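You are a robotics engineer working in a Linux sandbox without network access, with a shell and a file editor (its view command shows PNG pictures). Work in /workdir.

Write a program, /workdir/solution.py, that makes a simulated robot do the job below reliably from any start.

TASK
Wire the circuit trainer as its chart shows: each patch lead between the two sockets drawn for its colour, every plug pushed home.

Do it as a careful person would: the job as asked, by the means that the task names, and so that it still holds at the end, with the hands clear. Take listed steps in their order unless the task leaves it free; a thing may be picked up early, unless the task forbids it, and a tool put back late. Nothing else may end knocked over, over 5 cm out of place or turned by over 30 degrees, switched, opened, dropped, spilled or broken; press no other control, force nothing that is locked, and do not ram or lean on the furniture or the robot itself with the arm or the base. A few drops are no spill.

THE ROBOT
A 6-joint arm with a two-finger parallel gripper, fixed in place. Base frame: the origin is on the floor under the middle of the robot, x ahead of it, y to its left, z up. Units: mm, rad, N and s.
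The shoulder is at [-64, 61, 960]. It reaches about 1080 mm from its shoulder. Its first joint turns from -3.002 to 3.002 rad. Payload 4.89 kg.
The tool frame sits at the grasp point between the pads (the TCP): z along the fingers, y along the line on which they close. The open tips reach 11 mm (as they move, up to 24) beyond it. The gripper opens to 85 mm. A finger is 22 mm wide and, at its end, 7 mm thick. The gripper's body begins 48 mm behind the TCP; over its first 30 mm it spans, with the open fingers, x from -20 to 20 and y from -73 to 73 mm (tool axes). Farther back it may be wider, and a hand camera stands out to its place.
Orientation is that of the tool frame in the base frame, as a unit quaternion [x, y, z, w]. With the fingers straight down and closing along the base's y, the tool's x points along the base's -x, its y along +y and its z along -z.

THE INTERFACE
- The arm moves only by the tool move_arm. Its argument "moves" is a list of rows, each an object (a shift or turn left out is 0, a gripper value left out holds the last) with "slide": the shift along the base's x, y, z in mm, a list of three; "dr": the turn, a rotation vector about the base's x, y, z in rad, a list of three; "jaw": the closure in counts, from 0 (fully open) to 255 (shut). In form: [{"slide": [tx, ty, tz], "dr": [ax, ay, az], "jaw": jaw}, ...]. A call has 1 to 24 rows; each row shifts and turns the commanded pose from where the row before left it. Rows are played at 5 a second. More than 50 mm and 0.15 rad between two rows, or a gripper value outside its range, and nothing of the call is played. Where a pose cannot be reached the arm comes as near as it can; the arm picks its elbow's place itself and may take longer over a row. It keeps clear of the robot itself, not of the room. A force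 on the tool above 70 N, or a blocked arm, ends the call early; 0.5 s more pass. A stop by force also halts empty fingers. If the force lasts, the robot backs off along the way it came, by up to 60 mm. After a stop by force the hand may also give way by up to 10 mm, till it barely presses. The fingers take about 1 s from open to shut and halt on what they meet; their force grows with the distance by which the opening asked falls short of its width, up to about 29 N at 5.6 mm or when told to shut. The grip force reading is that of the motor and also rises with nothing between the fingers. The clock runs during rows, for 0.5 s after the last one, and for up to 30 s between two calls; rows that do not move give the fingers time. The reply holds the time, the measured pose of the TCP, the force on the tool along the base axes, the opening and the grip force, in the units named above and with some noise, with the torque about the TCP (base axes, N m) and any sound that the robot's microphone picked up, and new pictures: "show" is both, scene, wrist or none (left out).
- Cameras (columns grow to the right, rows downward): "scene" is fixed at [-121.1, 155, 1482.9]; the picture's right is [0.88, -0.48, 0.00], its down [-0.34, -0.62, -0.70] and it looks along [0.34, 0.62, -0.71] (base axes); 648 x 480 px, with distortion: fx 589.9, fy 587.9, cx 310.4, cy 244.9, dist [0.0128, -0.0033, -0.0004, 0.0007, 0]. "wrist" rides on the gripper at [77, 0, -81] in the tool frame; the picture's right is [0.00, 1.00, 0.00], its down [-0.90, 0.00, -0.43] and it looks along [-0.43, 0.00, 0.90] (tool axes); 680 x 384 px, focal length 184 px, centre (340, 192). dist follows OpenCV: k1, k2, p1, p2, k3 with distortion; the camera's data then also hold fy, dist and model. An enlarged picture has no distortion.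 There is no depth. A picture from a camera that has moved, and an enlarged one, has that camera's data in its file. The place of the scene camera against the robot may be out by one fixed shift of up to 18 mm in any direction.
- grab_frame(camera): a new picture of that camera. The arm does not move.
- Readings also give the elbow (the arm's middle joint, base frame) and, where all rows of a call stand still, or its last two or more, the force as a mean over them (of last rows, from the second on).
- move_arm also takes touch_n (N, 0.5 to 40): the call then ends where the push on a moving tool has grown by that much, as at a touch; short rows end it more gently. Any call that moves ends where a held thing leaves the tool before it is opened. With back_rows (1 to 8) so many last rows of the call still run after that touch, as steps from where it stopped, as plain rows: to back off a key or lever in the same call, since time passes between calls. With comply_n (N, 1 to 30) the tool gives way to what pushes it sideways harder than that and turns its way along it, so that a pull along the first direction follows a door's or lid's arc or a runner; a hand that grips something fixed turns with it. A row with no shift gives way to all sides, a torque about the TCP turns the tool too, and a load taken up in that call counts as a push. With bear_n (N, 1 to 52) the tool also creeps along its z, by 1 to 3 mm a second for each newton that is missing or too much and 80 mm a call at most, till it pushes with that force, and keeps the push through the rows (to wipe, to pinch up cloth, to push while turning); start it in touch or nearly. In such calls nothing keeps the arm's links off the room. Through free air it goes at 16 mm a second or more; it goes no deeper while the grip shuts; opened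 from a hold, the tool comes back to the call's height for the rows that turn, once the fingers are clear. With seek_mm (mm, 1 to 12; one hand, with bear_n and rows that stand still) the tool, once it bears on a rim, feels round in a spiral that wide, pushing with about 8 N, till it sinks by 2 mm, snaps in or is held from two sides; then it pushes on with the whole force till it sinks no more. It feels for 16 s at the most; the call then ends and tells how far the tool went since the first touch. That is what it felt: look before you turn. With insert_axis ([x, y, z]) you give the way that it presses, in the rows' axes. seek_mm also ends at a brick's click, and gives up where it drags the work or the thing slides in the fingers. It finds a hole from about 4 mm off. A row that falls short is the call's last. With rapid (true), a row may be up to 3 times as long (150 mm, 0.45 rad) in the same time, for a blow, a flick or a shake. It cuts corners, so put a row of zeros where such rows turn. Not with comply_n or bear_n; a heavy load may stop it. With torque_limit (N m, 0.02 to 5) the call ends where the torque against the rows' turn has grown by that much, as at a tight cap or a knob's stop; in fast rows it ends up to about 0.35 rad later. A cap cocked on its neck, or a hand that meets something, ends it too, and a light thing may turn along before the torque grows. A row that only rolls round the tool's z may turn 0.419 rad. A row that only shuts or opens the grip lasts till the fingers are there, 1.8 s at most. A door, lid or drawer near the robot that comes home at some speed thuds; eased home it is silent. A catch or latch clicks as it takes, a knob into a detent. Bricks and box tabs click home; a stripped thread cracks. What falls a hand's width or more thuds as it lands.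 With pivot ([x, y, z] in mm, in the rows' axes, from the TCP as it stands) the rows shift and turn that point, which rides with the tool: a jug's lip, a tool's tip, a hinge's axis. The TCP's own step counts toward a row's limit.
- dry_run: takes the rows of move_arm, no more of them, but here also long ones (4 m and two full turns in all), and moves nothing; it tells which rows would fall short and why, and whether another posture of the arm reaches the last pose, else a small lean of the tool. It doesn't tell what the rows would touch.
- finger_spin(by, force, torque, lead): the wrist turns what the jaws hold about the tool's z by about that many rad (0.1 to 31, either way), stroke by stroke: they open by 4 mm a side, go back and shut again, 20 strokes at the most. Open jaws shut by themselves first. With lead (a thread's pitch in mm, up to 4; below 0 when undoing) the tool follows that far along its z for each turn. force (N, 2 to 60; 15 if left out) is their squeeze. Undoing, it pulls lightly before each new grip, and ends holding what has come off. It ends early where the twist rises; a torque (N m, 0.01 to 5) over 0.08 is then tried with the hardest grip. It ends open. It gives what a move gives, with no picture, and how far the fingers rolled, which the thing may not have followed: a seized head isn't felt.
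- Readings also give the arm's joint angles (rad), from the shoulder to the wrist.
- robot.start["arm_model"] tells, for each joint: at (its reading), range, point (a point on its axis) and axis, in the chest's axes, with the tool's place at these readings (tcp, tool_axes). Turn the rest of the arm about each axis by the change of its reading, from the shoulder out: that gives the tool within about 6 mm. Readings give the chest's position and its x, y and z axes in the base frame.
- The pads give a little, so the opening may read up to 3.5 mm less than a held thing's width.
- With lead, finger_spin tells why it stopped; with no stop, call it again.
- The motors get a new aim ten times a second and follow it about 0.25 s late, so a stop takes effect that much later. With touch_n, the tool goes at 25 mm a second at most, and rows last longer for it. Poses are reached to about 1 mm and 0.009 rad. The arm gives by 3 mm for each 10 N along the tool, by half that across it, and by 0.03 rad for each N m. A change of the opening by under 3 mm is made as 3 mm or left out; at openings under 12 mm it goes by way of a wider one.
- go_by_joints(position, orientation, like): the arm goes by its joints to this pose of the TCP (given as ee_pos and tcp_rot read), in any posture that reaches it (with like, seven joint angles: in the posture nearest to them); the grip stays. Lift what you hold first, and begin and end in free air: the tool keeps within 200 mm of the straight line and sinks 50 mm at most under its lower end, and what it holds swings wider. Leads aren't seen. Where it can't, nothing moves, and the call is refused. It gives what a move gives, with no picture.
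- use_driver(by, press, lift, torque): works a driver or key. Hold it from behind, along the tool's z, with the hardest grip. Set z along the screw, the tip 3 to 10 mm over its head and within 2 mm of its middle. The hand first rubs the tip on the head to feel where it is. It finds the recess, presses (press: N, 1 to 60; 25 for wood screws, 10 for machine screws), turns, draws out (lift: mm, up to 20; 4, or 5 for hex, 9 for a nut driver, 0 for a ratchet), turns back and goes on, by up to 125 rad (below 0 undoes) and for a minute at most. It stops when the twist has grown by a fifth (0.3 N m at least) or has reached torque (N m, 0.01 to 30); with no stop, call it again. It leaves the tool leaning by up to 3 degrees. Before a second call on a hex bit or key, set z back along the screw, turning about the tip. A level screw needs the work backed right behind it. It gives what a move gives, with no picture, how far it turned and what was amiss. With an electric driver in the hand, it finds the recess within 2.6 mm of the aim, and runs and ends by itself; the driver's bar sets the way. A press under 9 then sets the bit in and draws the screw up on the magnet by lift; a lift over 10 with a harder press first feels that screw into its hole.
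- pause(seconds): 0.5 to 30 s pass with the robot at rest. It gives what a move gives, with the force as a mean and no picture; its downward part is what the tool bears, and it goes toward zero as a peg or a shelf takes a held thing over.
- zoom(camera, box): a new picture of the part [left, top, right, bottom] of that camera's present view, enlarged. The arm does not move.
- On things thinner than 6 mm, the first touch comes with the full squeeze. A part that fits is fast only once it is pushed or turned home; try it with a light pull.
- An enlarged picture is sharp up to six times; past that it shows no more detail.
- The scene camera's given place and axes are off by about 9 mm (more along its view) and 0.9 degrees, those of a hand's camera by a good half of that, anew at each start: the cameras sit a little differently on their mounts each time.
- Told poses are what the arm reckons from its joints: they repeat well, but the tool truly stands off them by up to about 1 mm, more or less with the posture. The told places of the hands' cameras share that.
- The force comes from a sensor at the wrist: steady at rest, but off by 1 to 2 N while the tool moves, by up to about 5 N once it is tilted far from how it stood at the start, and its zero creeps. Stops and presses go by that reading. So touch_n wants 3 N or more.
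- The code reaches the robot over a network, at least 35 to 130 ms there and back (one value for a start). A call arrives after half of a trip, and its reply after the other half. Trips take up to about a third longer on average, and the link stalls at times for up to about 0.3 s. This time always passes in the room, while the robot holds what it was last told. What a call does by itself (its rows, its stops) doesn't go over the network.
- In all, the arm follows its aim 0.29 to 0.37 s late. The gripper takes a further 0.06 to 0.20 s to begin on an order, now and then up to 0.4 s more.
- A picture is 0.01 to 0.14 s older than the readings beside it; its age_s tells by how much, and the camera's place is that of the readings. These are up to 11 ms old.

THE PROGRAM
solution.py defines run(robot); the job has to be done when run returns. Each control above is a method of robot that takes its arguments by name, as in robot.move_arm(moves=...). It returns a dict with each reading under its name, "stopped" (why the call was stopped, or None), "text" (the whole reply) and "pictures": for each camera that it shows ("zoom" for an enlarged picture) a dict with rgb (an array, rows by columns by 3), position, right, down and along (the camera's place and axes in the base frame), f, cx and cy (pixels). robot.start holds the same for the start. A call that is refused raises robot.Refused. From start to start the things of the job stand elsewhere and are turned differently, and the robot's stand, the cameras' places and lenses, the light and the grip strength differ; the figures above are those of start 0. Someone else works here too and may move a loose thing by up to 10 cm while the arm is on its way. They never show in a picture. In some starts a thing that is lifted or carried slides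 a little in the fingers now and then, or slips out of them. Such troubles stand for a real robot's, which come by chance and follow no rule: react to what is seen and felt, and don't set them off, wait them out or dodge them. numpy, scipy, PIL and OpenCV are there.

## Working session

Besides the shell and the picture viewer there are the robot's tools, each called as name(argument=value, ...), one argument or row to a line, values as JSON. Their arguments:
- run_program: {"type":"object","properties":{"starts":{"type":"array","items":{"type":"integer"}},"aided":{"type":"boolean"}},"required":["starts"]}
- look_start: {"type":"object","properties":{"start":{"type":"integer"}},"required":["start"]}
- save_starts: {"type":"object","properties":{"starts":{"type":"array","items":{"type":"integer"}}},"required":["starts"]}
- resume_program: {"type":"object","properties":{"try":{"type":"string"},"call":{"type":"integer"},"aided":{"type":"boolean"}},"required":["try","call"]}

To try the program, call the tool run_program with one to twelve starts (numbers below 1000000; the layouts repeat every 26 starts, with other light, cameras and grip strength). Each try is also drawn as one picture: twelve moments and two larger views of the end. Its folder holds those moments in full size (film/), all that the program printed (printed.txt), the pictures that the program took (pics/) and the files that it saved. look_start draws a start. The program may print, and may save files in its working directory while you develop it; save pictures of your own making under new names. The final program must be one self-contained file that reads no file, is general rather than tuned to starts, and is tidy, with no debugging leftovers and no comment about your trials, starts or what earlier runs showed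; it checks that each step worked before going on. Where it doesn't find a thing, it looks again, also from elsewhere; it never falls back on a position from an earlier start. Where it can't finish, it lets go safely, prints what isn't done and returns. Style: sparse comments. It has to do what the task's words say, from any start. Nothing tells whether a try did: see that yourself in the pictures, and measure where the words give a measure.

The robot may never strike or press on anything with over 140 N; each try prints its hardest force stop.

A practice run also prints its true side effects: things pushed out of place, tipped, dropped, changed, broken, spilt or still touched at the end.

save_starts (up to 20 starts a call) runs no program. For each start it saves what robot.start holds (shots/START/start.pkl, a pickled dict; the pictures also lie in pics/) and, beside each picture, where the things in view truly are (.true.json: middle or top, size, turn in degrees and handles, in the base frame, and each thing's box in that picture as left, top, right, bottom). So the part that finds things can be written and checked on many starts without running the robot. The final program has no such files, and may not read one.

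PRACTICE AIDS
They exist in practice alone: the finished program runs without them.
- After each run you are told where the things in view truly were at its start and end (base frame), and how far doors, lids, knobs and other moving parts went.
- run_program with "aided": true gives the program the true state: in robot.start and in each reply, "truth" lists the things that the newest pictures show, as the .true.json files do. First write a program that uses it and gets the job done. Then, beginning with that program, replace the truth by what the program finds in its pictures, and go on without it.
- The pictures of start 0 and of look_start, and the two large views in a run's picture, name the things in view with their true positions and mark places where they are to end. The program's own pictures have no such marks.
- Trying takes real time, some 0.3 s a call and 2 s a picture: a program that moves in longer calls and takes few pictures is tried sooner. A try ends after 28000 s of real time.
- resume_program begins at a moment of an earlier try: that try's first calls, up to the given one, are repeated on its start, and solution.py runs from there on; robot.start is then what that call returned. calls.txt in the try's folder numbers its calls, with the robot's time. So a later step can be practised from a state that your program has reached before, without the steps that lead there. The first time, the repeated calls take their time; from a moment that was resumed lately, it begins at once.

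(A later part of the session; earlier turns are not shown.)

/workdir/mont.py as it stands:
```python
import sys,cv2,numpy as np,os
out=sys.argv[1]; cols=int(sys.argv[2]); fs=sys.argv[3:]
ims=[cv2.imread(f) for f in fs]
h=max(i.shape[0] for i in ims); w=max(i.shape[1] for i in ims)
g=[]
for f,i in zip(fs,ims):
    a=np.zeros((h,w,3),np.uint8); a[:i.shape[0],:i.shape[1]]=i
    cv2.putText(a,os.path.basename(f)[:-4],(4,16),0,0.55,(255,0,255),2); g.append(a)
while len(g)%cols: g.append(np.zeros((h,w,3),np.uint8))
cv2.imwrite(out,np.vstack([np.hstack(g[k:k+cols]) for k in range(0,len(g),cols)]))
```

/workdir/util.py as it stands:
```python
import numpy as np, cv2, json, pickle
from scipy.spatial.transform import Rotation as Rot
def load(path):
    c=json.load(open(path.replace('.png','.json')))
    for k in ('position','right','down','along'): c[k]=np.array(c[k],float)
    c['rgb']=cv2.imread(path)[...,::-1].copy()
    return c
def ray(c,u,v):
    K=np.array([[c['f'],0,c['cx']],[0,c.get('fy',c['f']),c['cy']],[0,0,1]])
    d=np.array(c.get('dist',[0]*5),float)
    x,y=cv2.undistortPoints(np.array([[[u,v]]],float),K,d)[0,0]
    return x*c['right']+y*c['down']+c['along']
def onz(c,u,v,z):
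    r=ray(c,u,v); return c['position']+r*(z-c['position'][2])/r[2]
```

View /workdir/view/a.png

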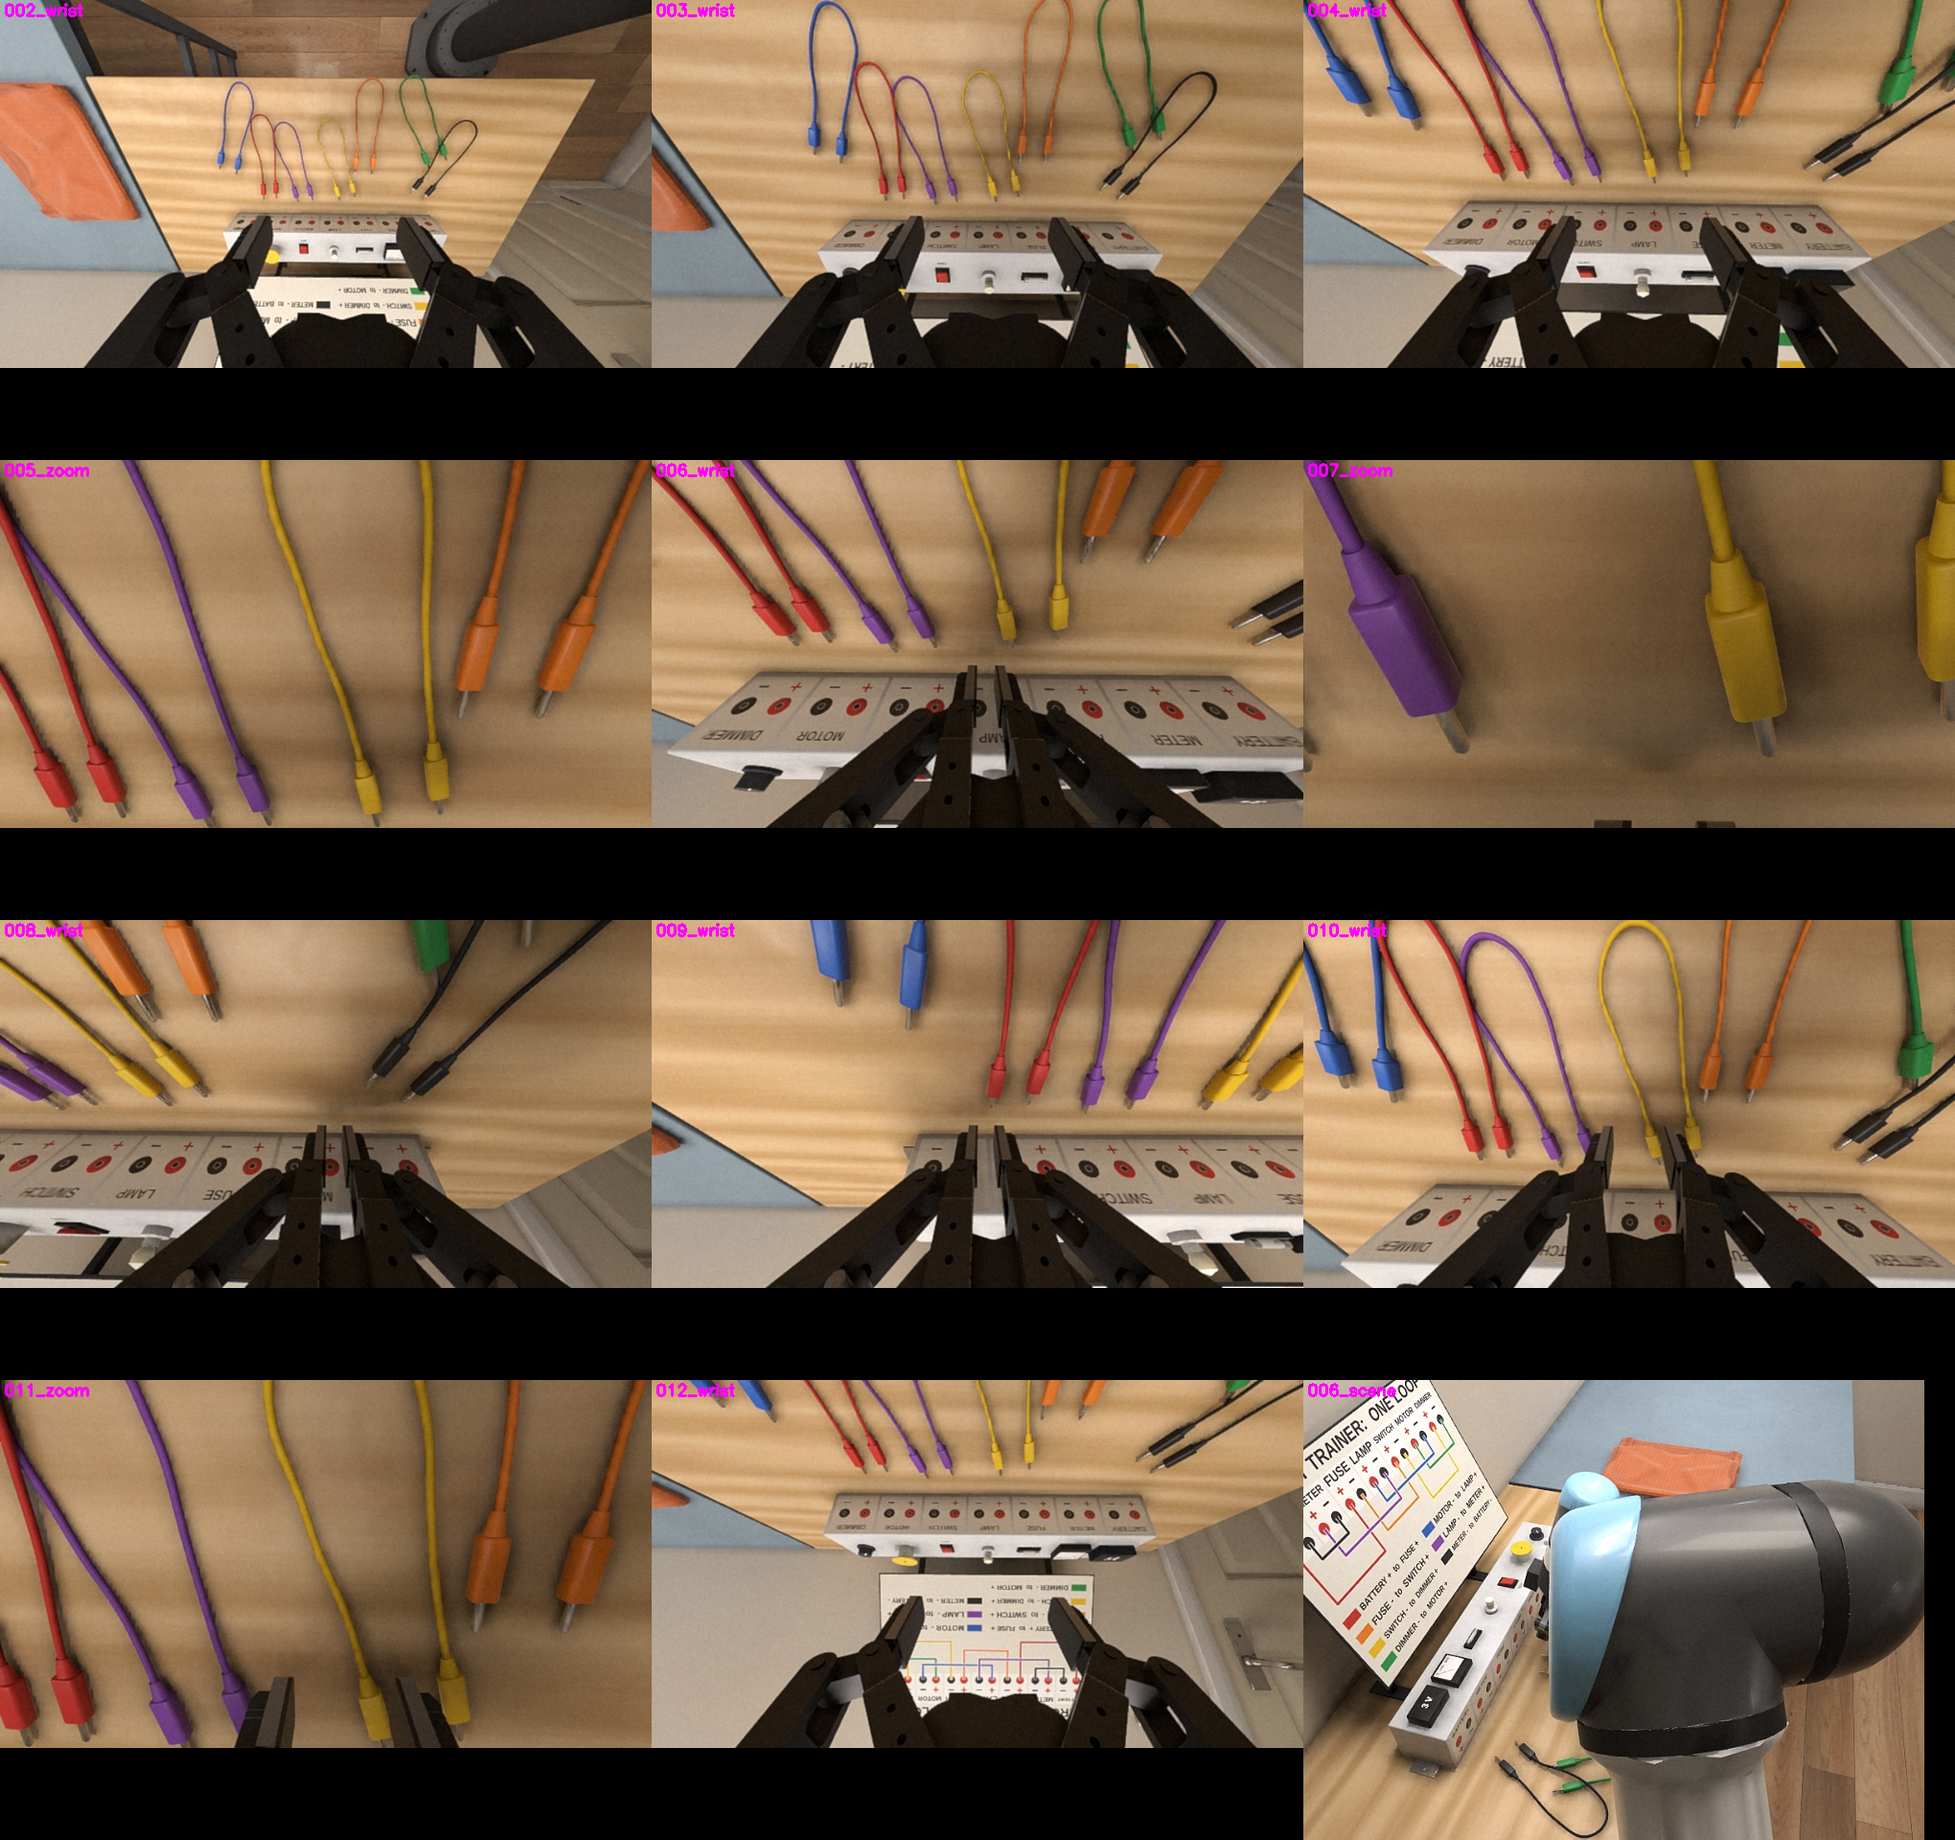

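```bash
cd /workdir; cat >> util.py <<'EOF'
def proj(c,P):
    P=np.asarray(P,float)-c['position']
    z=P@c['along']; x=P@c['right']/z; y=P@c['down']/z
    if 'dist' in c:
        k1,k2,p1,p2,k3=c['dist']; r=x*x+y*y; g=1+k1*r+k2*r*r+k3*r**3
        x,y=x*g+2*p1*x*y+p2*(r+2*x*x),y*g+p1*(r+2*y*y)+2*p2*x*y
    return np.stack([c['cx']+c['f']*x,c['cy']+c.get('fy',c['f'])*y],-1)
def rect(c,o,a,b,ra,rb,s):
    A,B=np.meshgrid(np.arange(ra[0],ra[1],1/s),np.arange(rb[0],rb[1],1/s))
    uv=proj(c,o+A[...,None]*a+B[...,None]*b).astype(np.float32)
    return cv2.remap(c['rgb'],uv[...,0],uv[...,1],cv2.INTER_CUBIC)
EOF
python3 -c "
from util import *
n=np.array([0.7071,-0.7071,0]); t=np.array([0.7071,0.7071,0]); o=np.array([71,807,740.]); up=np.array([0,0,1.])
L=[]
for f in ['003','004','006','008','009','010','012']:
    c=load(f'runs/004_start0/pics/{f}_wrist.png')
    im=rect(c,o,t,-up,(-280,280),(-80,10),2.5)
    L.append(im)
cv2.imwrite('view/a.png',np.vstack(L)[...,::-1])
"
```

```text
(no output)
```

View /workdir/view/a.png

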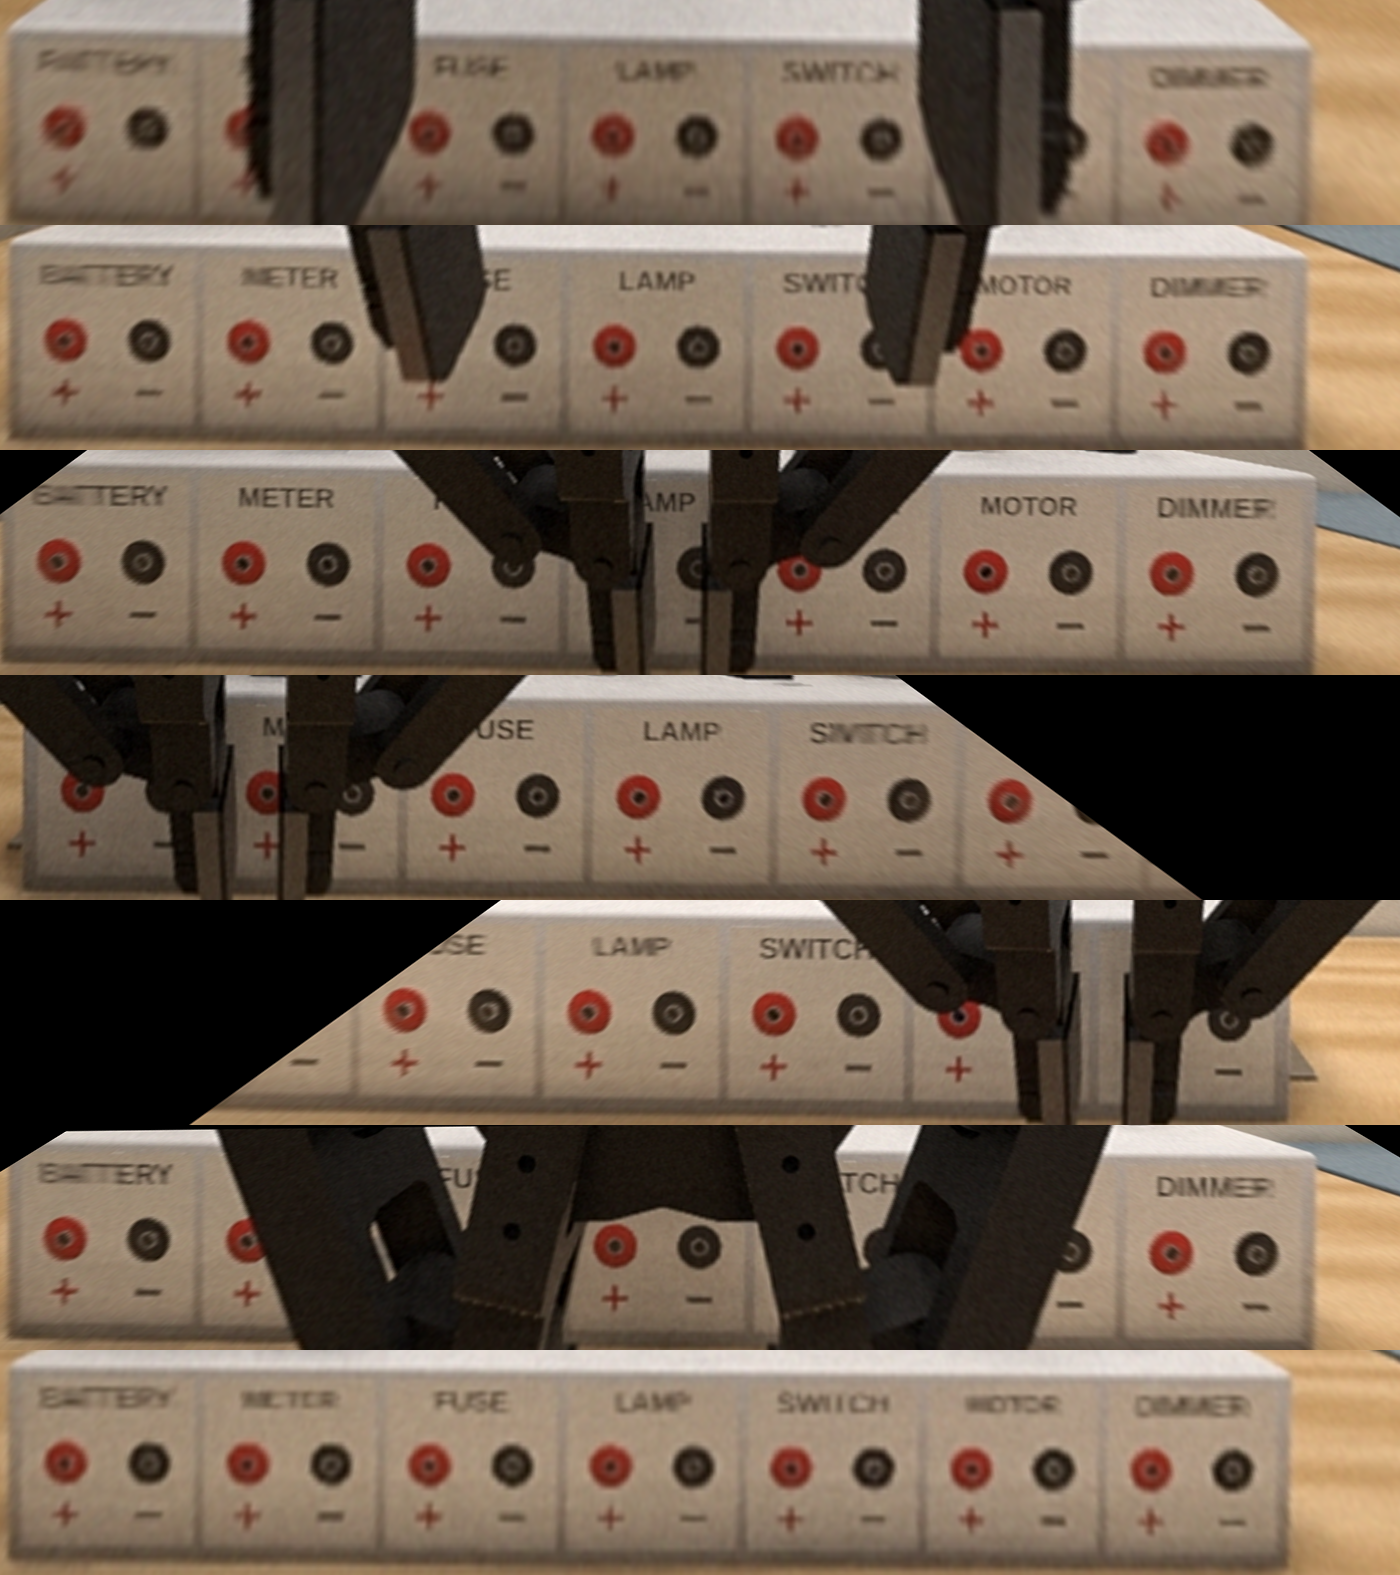

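```bash
cd /workdir; cat > ba0.py <<'EOF'
from util import *
from scipy.optimize import least_squares
n=np.array([0.7071,-0.7071,0]); t=np.array([0.7071,0.7071,0]); o=np.array([71,807,740.]); up=np.array([0,0,1.])
obs=[];cams=[]
for f in ['003','004','006','008','009','010','012']:
    c=load(f'runs/004_start0/pics/{f}_wrist.png'); cams.append(c)
    s=4
    im=rect(c,o,t,-up,(-280,280),(-80,10),s).astype(float)
    g=im[...,1]; bg=cv2.GaussianBlur(cv2.dilate(g,np.ones((101,101))),(0,0),10)
    m=(g<0.55*bg).astype(np.uint8)
    cs,_=cv2.findContours(m,cv2.RETR_EXTERNAL,cv2.CHAIN_APPROX_NONE)
    for k in cs:
        a=cv2.contourArea(k)/s/s
        if 150<a<300:
            (x,y),r=cv2.minEnclosingCircle(k)
            if a/(np.pi*(r/s)**2)>0.8:
                M=cv2.moments(k); x=M['m10']/M['m00']/s-280; y=M['m01']/M['m00']/s-80
                T=np.array([(i//2-3)*73.5+(-17 if i%2==0 else 17)-18 for i in range(14)])
                i=np.argmin(abs(T-x)); obs.append((len(cams)-1,i,proj(c,o+x*t-y*up),a))
print(len(obs),np.mean([np.sqrt(q[3]/np.pi)*2 for q in obs]))
def res(p,pr=True):
    yaw=p[3]; tt=np.array([np.cos(yaw),np.sin(yaw),0]); r=[]
    for k,i,uv,a in obs:
        c=dict(cams[k]); A=np.column_stack([c['right'],c['down'],c['along']])
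        c['position']=c['position']+A@p[6:9]; B=A@Rot.from_rotvec(p[9:12]).as_matrix()
        c['right'],c['down'],c['along']=B.T
        P=p[:3]+tt*((i//2-3)*p[4]+(i%2-0.5)*p[5])
        r+=list(proj(c,P)-uv)
    return np.r_[np.array(r)/0.3,p[6:9]/4,p[9:12]/0.008]
x=least_squares(res,np.r_[60,790,775,0.785,70,32,np.zeros(6)],loss='soft_l1')
print(x.x.round(4),np.std(x.fun[:-6])*0.3,np.sqrt(np.diag(np.linalg.inv(x.jac.T@x.jac))).round(4))
EOF
python3 ba0.py; python3 -c "
import json
for i in range(26):
    d=json.load(open(f'/workdir/shots/{i}/pics/000_scene.true.json'))
    print(i,[ (t['centre'][2],t.get('tilt')) for t in d['things'] if 'plug' in t['name'] and (t['centre'][2]!=745 or t.get('tilt')!=90)])
"
```

```text
64 16.41042612902629
[ 6.713610e+01  7.889914e+02  7.810783e+02  7.843000e-01  7.005700e+01
  3.203630e+01 -4.201000e-01  1.295500e+00 -3.530300e+00 -1.700000e-03
 -7.700000e-03 -7.600000e-03] 0.149292878104073 [2.5158e+00 2.6415e+00 3.7220e-01 6.0000e-04 3.9500e-02 9.5600e-02
 3.6426e+00 3.6070e-01 2.0460e-01 9.0000e-04 4.0000e-04 4.0000e-04]
0 []
1 []
2 [(746.0, 87)]
3 []
4 []
5 []
6 []
7 []
8 [(746.0, 88), (746.0, 90)]
9 []
10 []
11 [(746.0, 89)]
12 []
13 []
14 [(746.0, 89)]
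15 [(746.0, 90)]
16 []
17 [(746.0, 91), (748.0, 87), (747.0, 85)]
18 []
19 []
20 [(746.0, 88), (746.0, 88)]
21 [(746.0, 88), (746.0, 90)]
22 [(746.0, 90)]
23 []
24 [(746.0, 89)]
25 [(746.0, 88)]
```

```bash
cd /workdir; cat > explib.py <<'EOF'
import numpy as np, time, pickle
from scipy.spatial.transform import Rotation as Rot
up=np.array([0,0,1.])
def frame(n, tilt=0, yaw=0):
    x=Rot.from_rotvec([0,0,yaw]).apply([n[0],n[1],0.]); x/=np.linalg.norm(x); z=np.array([0,0,-1.]); y=np.cross(z,x)
    R=np.column_stack([x,y,z])
    return R@Rot.from_rotvec([0,-tilt,0]).as_matrix()
class A:
    def __init__(s,robot):
        s.robot=robot; s.r=robot.start; s.sync()
    def sync(s):
        s.p=np.array(s.r['ee_pos']); s.R=Rot.from_quat(s.r['tcp_rot'])
    def say(s,tag=''):
        r=s.r
        extra=[l for l in r['text'].split('\n') if not any(l.startswith(k) for k in ('time_s','ee_pos','tcp_rot','force','torque','width','grasp','joint','elbow','chest'))]
        e=np.array(r['ee_pos'])-s.p; w=(Rot.from_quat(r['tcp_rot'])*s.R.inv()).as_rotvec()
        print(tag,r['time_s'],r['ee_pos'],'err',e.round(1),w.round(3),'F',r['force'],'T',r['torque'],'w',r['width'],r['grasp_force'],r['stopped'],extra)
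    def go(s,p=None,R=None,jaw=None,show=None,step=40,still=0,tag='',**kw):
        p=s.p if p is None else np.array(p,float); R=s.R if R is None else Rot.from_matrix(R)
        d=p-s.p; w=(R*s.R.inv()).as_rotvec()
        n=int(max(1,np.ceil(np.linalg.norm(d)/step),np.ceil(np.linalg.norm(w)/0.13)))
        row={'slide':(d/n).tolist(),'dr':(w/n).tolist()}
        if jaw is not None: row['jaw']=jaw
        rows=[row]*n+[{'slide':[0,0,0]}]*still
        while rows:
            k=dict(kw)
            if show and len(rows)<=24: k['show']=show
            s.r=s.robot.move_arm(moves=rows[:24],**k); rows=rows[24:]
            if s.r['stopped']: break
        s.p,s.R=p,R
        s.say(tag)
        if s.r['stopped'] or 'bear_n' in kw: s.sync()
        return s.r
EOF
cat explib.py > solution.py; cat >> solution.py <<'EOF'
def run(robot):
    a=A(robot)
    n=np.array([0.7063,-0.7079,0]); t=np.array([0.7079,0.7063,0])
    c=np.array([67,789,740.])
    a.go(c+n*150+up*260,frame(n,0.8),show='wrist',still=2)
    a.go(c+n*110+up*230,frame(n,1.25),show='wrist',still=2)
    robot.zoom(camera='wrist',box=[170,60,510,252])
    a.go(c+n*90+up*130,frame(n,0.7),show='wrist',still=2)
    a.go(c+n*90+up*130-t*120,frame(n,0.6,-0.7),show='wrist',still=2)
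    a.go(c+n*90+up*130+t*120,frame(n,0.6,0.7),show='wrist',still=2)
    a.go(c+n*90+up*130+t*0,frame(n,0.6,0.0)@Rot.from_rotvec([0,0,0.8]).as_matrix(),show='wrist',still=2)
    a.go(c+n*90+up*130+t*0,frame(n,0.6,0.0)@Rot.from_rotvec([0,0,-0.8]).as_matrix(),show='wrist',still=2)
    a.go(c+n*40+up*70,frame(n,0.4),show='wrist',still=2)
    robot.zoom(camera='wrist',box=[283,180,397,244])
    a.go(c+n*45+up*50,frame(n,0),jaw=222,still=2)
    for k in range(3): a.go(still=2,tag='still')
    for k in range(6): a.go(a.p+t*0.3,tag='fine')
    for k in range(4): a.go(a.p-up*0.3,tag='fine')
    robot.zoom(camera='wrist',box=[283,200,397,264])
    a.go(a.p-up*35,step=2,touch_n=4,tag='touch')
    a.go(still=3,tag='after')
    a.go(a.p+up*20,jaw=180,still=3)
    robot.zoom(camera='wrist',box=[283,200,397,264])
    a.go(a.p-up*35,step=2,touch_n=4,tag='touch')
    a.go(still=3,tag='after')
    a.go(a.p+up*20,still=3)
    for j in (0,60,120,150,170,190,200,210,230,255): a.go(jaw=j,still=4,tag=f'jaw{j}')
EOF
```

```text
(no output)
```

run_program(
  starts=[0],
  aided=true,
)

```text
start 0: the program ran to its end; ended at 73 s after 42 calls; force stops 0; side effects: none; picture: runs/005_start0/film.png
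truly, at the start (base frame, mm): red patch lead middle [300.0, 781.0, 744.0]; red patch plug middle [218.0, 845.0, 745.0], turned 42.0 degrees; red patch plug middle [237.0, 869.0, 745.0], turned 40.0 degrees; orange patch lead middle [193.0, 578.0, 742.0]; orange patch plug middle [105.0, 638.0, 745.0], turned 45.0 degrees; orange patch plug middle [132.0, 665.0, 745.0], turned 45.0 degrees; yellow patch lead middle [190.0, 676.0, 742.0]; yellow patch plug middle [90.0, 709.0, 745.0], turned 62.0 degrees; yellow patch plug middle [108.0, 743.0, 745.0], turned 62.0 degrees; green patch lead middle [127.0, 503.0, 742.0]; green patch plug middle [21.0, 509.0, 745.0], turned 76.0 degrees; green patch plug middle [30.0, 546.0, 745.0], turned 76.0 degrees; blue patch lead middle [379.0, 772.0, 742.0]; blue patch plug middle [319.0, 859.0, 745.0], turned 24.0 degrees; blue patch plug middle [353.0, 874.0, 745.0], turned 24.0 degrees; purple patch lead middle [254.0, 749.0, 742.0]
truly, at the end (base frame, mm): red patch lead middle [300.0, 781.0, 744.0]; red patch plug middle [218.0, 845.0, 745.0], turned 42.0 degrees; red patch plug middle [237.0, 869.0, 745.0], turned 40.0 degrees; orange patch lead middle [193.0, 578.0, 742.0]; orange patch plug middle [105.0, 638.0, 745.0], turned 45.0 degrees; orange patch plug middle [132.0, 665.0, 745.0], turned 45.0 degrees; yellow patch lead middle [190.0, 676.0, 742.0]; yellow patch plug middle [90.0, 709.0, 745.0], turned 62.0 degrees; yellow patch plug middle [108.0, 743.0, 745.0], turned 60.0 degrees; purple patch lead middle [254.0, 749.0, 742.0]; purple patch plug middle [155.0, 789.0, 745.0], turned 58.0 degrees; purple patch plug middle [176.0, 819.0, 745.0], turned 57.0 degrees; black patch lead middle [13.0, 496.0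, 746.0]; black patch plug middle [-43.0, 586.0, 745.0], turned 18.0 degrees; black patch plug middle [-7.0, 597.0, 745.0], turned 18.0 degrees
5.4 [100.0, 758.7, 791.4] err [-0.1  0.2 -0.4] [0. 0. 0.] F [-0.6, 0.1, 0.1] T [-0.03, -0.1, -0.01] w 24.8 0.1 None ['mean force: [-0.63, -0.07, 0.32]']
touch 49.5 [100.1, 758.9, 764.0] err [0.  0.4 7.2] [0. 0. 0.] F [0.0, 0.2, 1.3] T [-0.03, 0.03, 0.03] w 24.4 0.0 stopped in row 17: the force on the tool changed by as much as was asked; the commanded pose now lies on the row's line, as far along as the tool got ["stopped in row 17: the force on the tool changed by as much as was asked; the commanded pose now lies on the row's line, as far along as the tool got"]
after 51.0 [100.2, 758.9, 764.0] err [0.1 0.  0. ] [0. 0. 0.] F [0.2, 0.3, 0.8] T [-0.05, 0.04, 0.02] w 24.4 0.0 None ['mean force: [0.1, 0.2, 0.87]']
 52.5 [100.1, 758.8, 783.7] err [ 0.  -0.1 -0.3] [0. 0. 0.] F [-0.4, -0.2, -1.1] T [0.03, -0.06, 0.01] w 24.8 0.0 None ['mean force: [-0.38, -0.29, -0.71]']
jaw0 55.3 [100.2, 758.8, 783.6] err [ 0.1 -0.1 -0.4] [0. 0. 0.] F [-0.5, -0.2, -0.9] T [0.03, -0.08, 0.01] w 85.1 0.0 None ['mean force: [-0.47, -0.3, -0.85]']
jaw60 57.6 [100.2, 758.8, 783.6] err [ 0.1 -0.1 -0.4] [0. 0. 0.] F [-0.4, -0.2, -0.7] T [0.02, -0.06, 0.0] w 65.3 0.0 None ['mean force: [-0.45, -0.29, -0.83]']
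jaw120 59.7 [100.1, 758.8, 783.6] err [ 0.  -0.1 -0.4] [0. 0. 0.] F [-0.4, -0.2, -0.6] T [0.03, -0.05, 0.01] w 45.2 0.0 None ['mean force: [-0.45, -0.27, -0.8]']
jaw150 61.8 [100.2, 758.8, 783.6] err [ 0.1 -0.1 -0.4] [0. 0. 0.] F [-0.4, -0.3, -0.9] T [0.04, -0.06, 0.01] w 35.3 0.0 None ['mean force: [-0.46, -0.27, -0.79]']
jaw170 63.9 [100.2, 758.8, 783.6] err [ 0.1 -0.1 -0.4] [0. 0. 0.] F [-0.5, -0.1, -0.8] T [0.01, -0.07, 0.01] w 28.4 0.0 None ['mean force: [-0.48, -0.28, -0.79]']
jaw190 65.8 [100.2, 758.8, 783.6] err [ 0.1 -0.1 -0.4] [0. 0. 0.] F [-0.5, -0.2, -0.9] T [0.03, -0.08, 0.0] w 21.1 0.0 None ['mean force: [-0.48, -0.26, -0.79]']
jaw200 67.5 [100.2, 758.8, 783.6] err [ 0.1 -0.1 -0.4] [0. 0. 0.] F [-0.6, -0.2, -0.8] T [0.03, -0.08, 0.01] w 18.2 0.0 None ['mean force: [-0.52, -0.28, -0.78]']
jaw210 69.2 [100.2, 758.8, 783.6] err [ 0.1 -0.1 -0.4] [0. 0. 0.] F [-0.5, -0.5, -0.8] T [0.06, -0.06, 0.01] w 15.2 0.1 None ['mean force: [-0.54, -0.29, -0.79]']
jaw230 71.1 [100.2, 758.8, 783.6] err [ 0.1 -0.1 -0.4] [0. 0. 0.] F [-0.5, -0.3, -0.7] T [0.04, -0.06, 0.01] w 8.2 0.0 None ['mean force: [-0.53, -0.29, -0.78]']
jaw255 73.0 [100.2, 758.8, 783.6] err [ 0.1 -0.1 -0.4] [0. 0. 0.] F [-0.4, -0.3, -0.7] T [0.04, -0.06, 0.01] w 0.0 23.3 None ['mean force: [-0.51, -0.31, -0.78]']
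```

```bash
cd /workdir; head -30 runs/005_start0/printed.txt | cut -c1-190; cd runs/005_start0/pics; ls *.png | tr '\n' ' '; python3 /workdir/mont.py /workdir/view/a.png 2 002_wrist.png 003_zoom.png 007_wrist.png 010_zoom.png 025_zoom.png 029_zoom.png
```

```text
 4.9 [173.1, 683.5, 999.5] err [ 0.2  0.7 -0.5] [-0.003  0.005 -0.   ] F [3.5, 2.0, 1.6] T [-0.33, 0.18, 0.4] w 85.1 0.1 None ['mean force: [3.43, 2.22, 1.44]']
 6.8 [145.1, 711.7, 969.2] err [ 0.4  0.6 -0.8] [0.    0.001 0.008] F [6.7, 3.7, 2.6] T [-0.43, -0.03, 0.99] w 85.1 0.1 None ['mean force: [6.11, 3.8, 3.45]']
 9.0 [131.2, 725.9, 869.5] err [ 0.6  0.6 -0.5] [0.    0.004 0.005] F [3.7, 2.2, 1.8] T [-0.36, 0.23, 0.4] w 85.1 0.1 None ['mean force: [3.96, 2.35, 1.18]']
 11.4 [45.8, 641.7, 869.4] err [ 0.2  1.2 -0.6] [0.005 0.003 0.007] F [2.5, 3.1, 0.3] T [-0.42, 0.27, 0.2] w 85.1 0.1 None ['mean force: [2.66, 2.76, 0.43]']
 14.7 [215.0, 810.8, 869.9] err [-0.5  0.8 -0.1] [-0.003 -0.003  0.004] F [1.8, 0.2, 0.4] T [-0.03, 0.11, 0.06] w 85.1 0.1 None ['mean force: [1.85, 0.14, 1.14]']
 18.2 [130.4, 725.7, 869.5] err [-0.2  0.4 -0.5] [-0.002  0.001  0.   ] F [2.9, 2.3, 0.8] T [-0.33, 0.26, 0.29] w 85.1 0.1 None ['mean force: [3.1, 2.05, 0.87]']
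 21.9 [130.2, 725.7, 869.6] err [-0.4  0.4 -0.4] [ 0.001 -0.    -0.001] F [3.1, 2.3, 1.1] T [-0.35, 0.26, 0.32] w 85.1 0.0 None ['mean force: [3.12, 2.26, 1.11]']
 24.4 [94.7, 761.2, 809.0] err [-0.6  0.5 -1. ] [-0.001  0.004  0.001] F [2.0, 1.7, 1.1] T [-0.29, 0.18, 0.15] w 85.1 0.2 None ['mean force: [2.05, 1.7, 0.63]']
 26.4 [98.4, 757.8, 789.6] err [-0.4  0.7 -0.4] [-0.002  0.001  0.002] F [-0.6, 0.2, 0.2] T [-0.05, -0.08, 0.01] w 10.6 0.0 None ['mean force: [-0.07, 0.11, 0.09]']
still 27.8 [98.4, 757.8, 789.7] err [-0.4  0.7 -0.3] [-0.002  0.001  0.002] F [-0.6, 0.3, 0.1] T [-0.07, -0.08, 0.02] w 10.6 0.2 None ['mean force: [-0.51, 0.27, 0.14]']
still 29.1 [98.4, 757.8, 789.7] err [-0.4  0.7 -0.3] [-0.002  0.001  0.002] F [-0.5, 0.4, 0.0] T [-0.08, -0.07, 0.01] w 10.6 0.0 None ['mean force: [-0.49, 0.3, 0.12]']
still 30.4 [98.4, 757.8, 789.7] err [-0.4  0.7 -0.3] [-0.002  0.001  0.002] F [-0.7, 0.5, 0.2] T [-0.08, -0.09, 0.01] w 10.6 0.0 None ['mean force: [-0.53, 0.28, 0.12]']
fine 31.3 [98.4, 757.8, 789.7] err [-0.6  0.4 -0.3] [-0.002  0.001  0.002] F [-0.5, 0.3, 0.2] T [-0.06, -0.07, 0.02] w 10.6 0.1 None []
fine 32.2 [98.4, 757.8, 789.7] err [-0.8  0.2 -0.3] [-0.002  0.001  0.002] F [-0.5, 0.3, 0.1] T [-0.06, -0.07, 0.01] w 10.6 0.0 None []
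fine 33.1 [98.8, 758.6, 789.7] err [-0.6  0.8 -0.3] [-0.002  0.001  0.002] F [-0.7, 0.3, -0.2] T [-0.07, -0.11, 0.0] w 10.6 0.0 None []
fine 34.0 [98.8, 758.6, 789.8] err [-0.8  0.6 -0.2] [-0.002  0.001  0.002] F [-0.7, 0.1, -0.1] T [-0.04, -0.11, 0.01] w 10.6 0.0 None []
fine 34.9 [98.8, 758.6, 789.8] err [-1.   0.4 -0.2] [-0.002  0.001  0.002] F [-0.4, 0.2, -0.1] T [-0.05, -0.07, 0.01] w 10.6 0.1 None []
fine 35.8 [98.8, 758.6, 789.8] err [-1.3  0.2 -0.2] [-0.002  0.001  0.002] F [-0.5, 0.2, -0.2] T [-0.06, -0.09, 0.01] w 10.6 0.0 None []
fine 36.7 [100.2, 758.8, 788.9] err [ 0.1  0.4 -0.8] [-0.002  0.001  0.002] F [-0.5, 0.3, 0.1] T [-0.05, -0.09, 0.02] w 10.6 0.0 None []
fine 37.6 [100.2, 758.7, 789.1] err [ 0.1  0.3 -0.3] [-0.002  0.001  0.002] F [-0.5, 0.5, 0.3] T [-0.09, -0.09, 0.02] w 10.6 0.0 None []
fine 38.5 [100.2, 758.7, 789.0] err [ 0.1  0.3 -0.1] [-0.002  0.001  0.002] F [-0.6, 0.6, 0.1] T [-0.09, -0.09, 0.02] w 10.6 0.0 None []
fine 39.5 [100.2, 758.8, 787.9] err [ 0.1  0.4 -0.9] [-0.002  0.001  0.002] F [-0.3, 0.3, -0.1] T [-0.07, -0.05, 0.01] w 10.6 0.1 None []
touch 42.3 [100.1, 758.5, 771.8] err [ 0.   0.1 18. ] [-0.002  0.001  0.002] F [0.4, -0.1, 0.8] T [0.0, 0.06, 0.0] w 10.6 0.1 stopped in row 11: the force on the tool changed by as much as w
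after 43.9 [100.1, 758.5, 771.8] err [0. 0. 0.] [0. 0. 0.] F [0.6, -0.2, 0.5] T [-0.01, 0.09, 0.0] w 10.6 0.1 None ['mean force: [0.58, -0.29, 0.49]']
 45.4 [100.0, 758.7, 791.4] err [-0.1  0.2 -0.4] [0. 0. 0.] F [-0.6, 0.1, 0.1] T [-0.03, -0.1, -0.01] w 24.8 0.1 None ['mean force: [-0.63, -0.07, 0.32]']
touch 49.5 [100.1, 758.9, 764.0] err [0.  0.4 7.2] [0. 0. 0.] F [0.0, 0.2, 1.3] T [-0.03, 0.03, 0.03] w 24.4 0.0 stopped in row 17: the force on the tool changed by as much as was asked; the
after 51.0 [100.2, 758.9, 764.0] err [0.1 0.  0. ] [0. 0. 0.] F [0.2, 0.3, 0.8] T [-0.05, 0.04, 0.02] w 24.4 0.0 None ['mean force: [0.1, 0.2, 0.87]']
 52.5 [100.1, 758.8, 783.7] err [ 0.  -0.1 -0.3] [0. 0. 0.] F [-0.4, -0.2, -1.1] T [0.03, -0.06, 0.01] w 24.8 0.0 None ['mean force: [-0.38, -0.29, -0.71]']
jaw0 55.3 [100.2, 758.8, 783.6] err [ 0.1 -0.1 -0.4] [0. 0. 0.] F [-0.5, -0.2, -0.9] T [0.03, -0.08, 0.01] w 85.1 0.0 None ['mean force: [-0.47, -0.3, -0.85]']
jaw60 57.6 [100.2, 758.8, 783.6] err [ 0.1 -0.1 -0.4] [0. 0. 0.] F [-0.4, -0.2, -0.7] T [0.02, -0.06, 0.0] w 65.3 0.0 None ['mean force: [-0.45, -0.29, -0.83]']
000_scene.png 000_wrist.png 001_wrist.png 002_wrist.png 004_zoom.png 005_wrist.png 006_wrist.png 007_wrist.png 009_wrist.png 010_wrist.png 012_wrist.png 013_zoom.png 031_zoom.png 036_zoom.png [ WARN:0@0.018] global loadsave.cpp:275 findDecoder imread_('003_zoom.png'): can't open/read file: check file path/integrity
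[ WARN:0@0.027] global loadsave.cpp:275 findDecoder imread_('010_zoom.png'): can't open/read file: check file path/integrity
[ WARN:0@0.027] global loadsave.cpp:275 findDecoder imread_('025_zoom.png'): can't open/read file: check file path/integrity
[ WARN:0@0.027] global loadsave.cpp:275 findDecoder imread_('029_zoom.png'): can't open/read file: check file path/integrity
Traceback (most recent call last):
  File "/workdir/mont.py", line 4, in <module>
    h=max(i.shape[0] for i in ims); w=max(i.shape[1] for i in ims)
  File "/workdir/mont.py", line 4, in <genexpr>
    h=max(i.shape[0] for i in ims); w=max(i.shape[1] for i in ims)
          ^^^^^^^
AttributeError: 'NoneType' object has no attribute 'shape'
```

View /workdir/view/a.png

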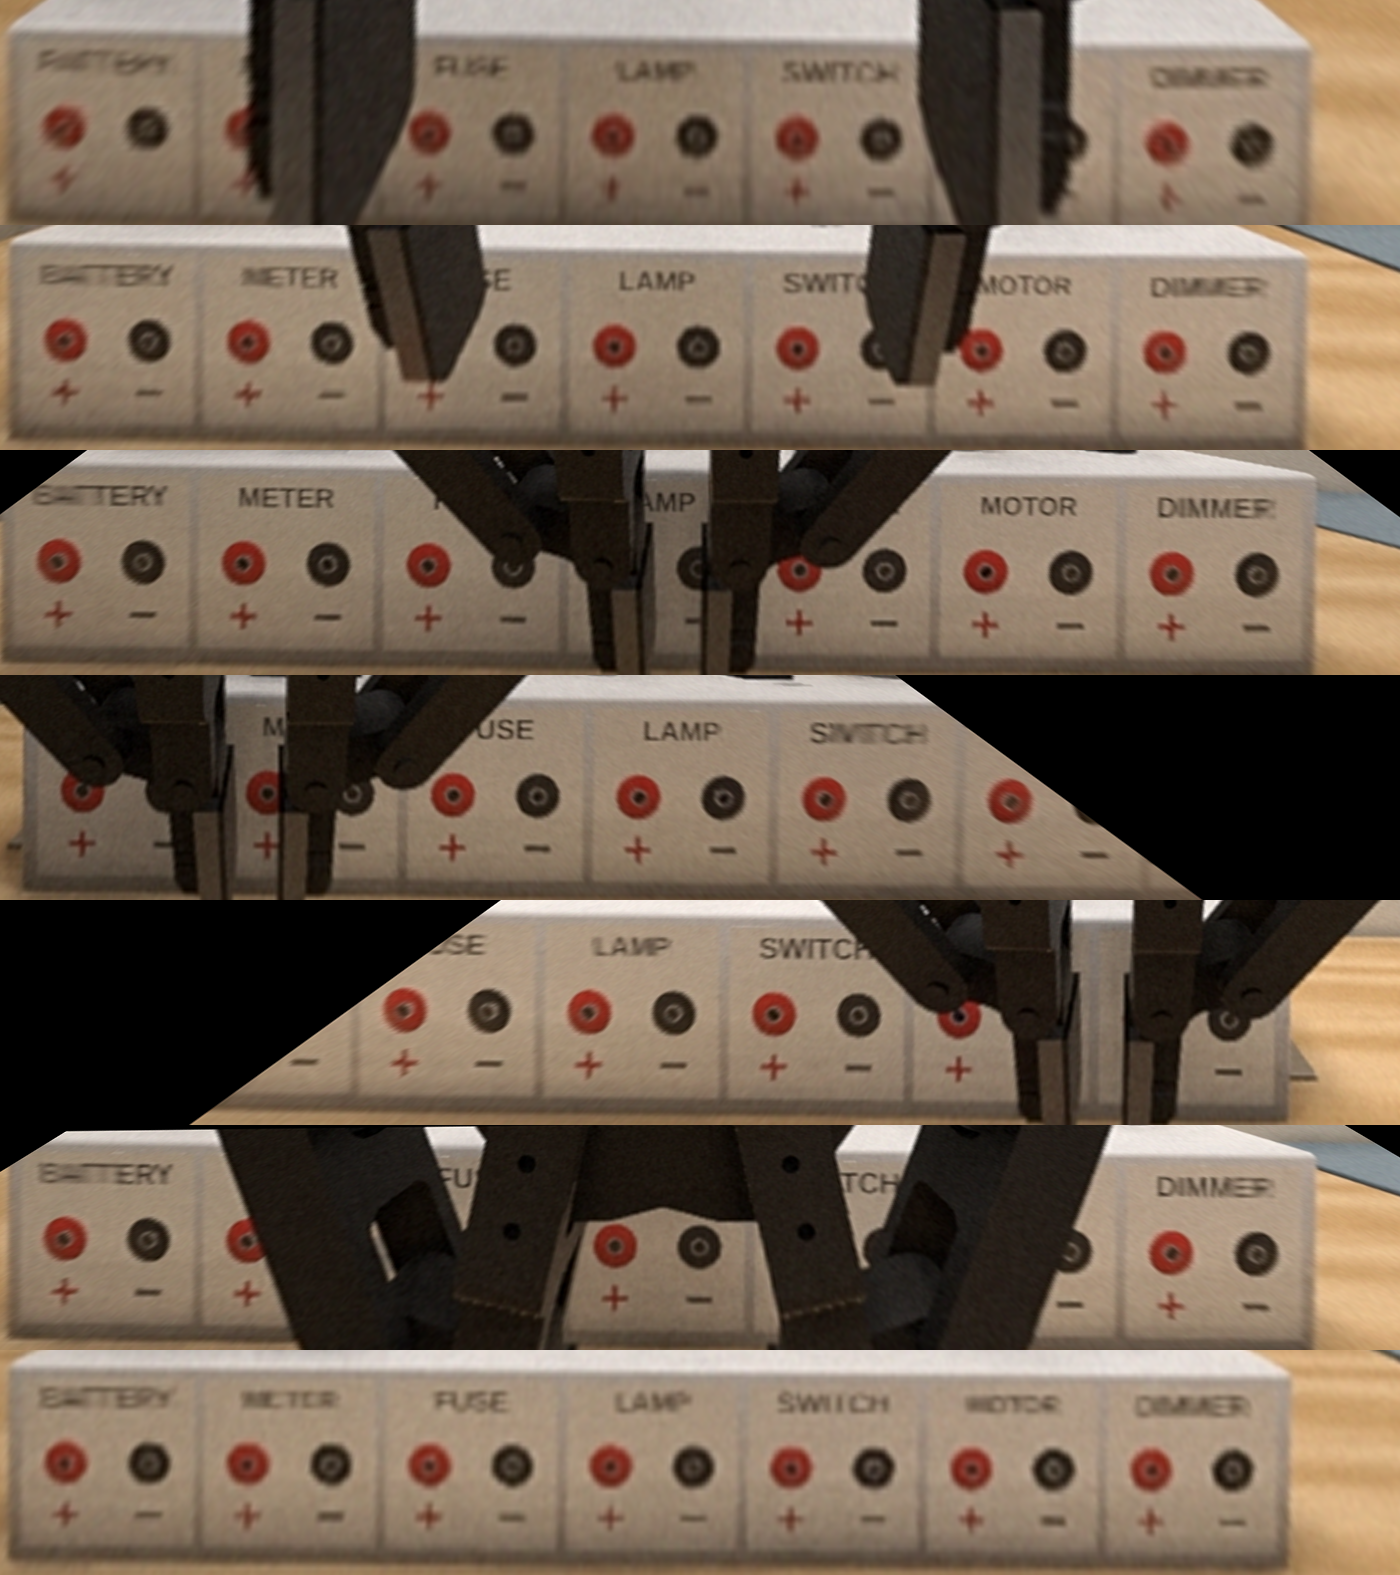

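```bash
cd /workdir/runs/005_start0/pics; python3 /workdir/mont.py /workdir/view/a.png 2 002_wrist.png 004_zoom.png 009_wrist.png 013_zoom.png 031_zoom.png 036_zoom.png; cat ../calls.txt | head -20 | tr '\n' ';'
```

```text
1 4.9 s move_arm;2 6.8 s move_arm;3 6.9 s zoom;4 9.0 s move_arm;5 11.4 s move_arm;6 14.7 s move_arm;7 18.2 s move_arm;8 21.9 s move_arm;9 24.4 s move_arm;10 24.5 s zoom;11 26.4 s move_arm;12 27.8 s move_arm;13 29.1 s move_arm;14 30.4 s move_arm;15 31.3 s move_arm;16 32.2 s move_arm;17 33.1 s move_arm;18 34.0 s move_arm;19 34.9 s move_arm;20 35.8 s move_arm;
```

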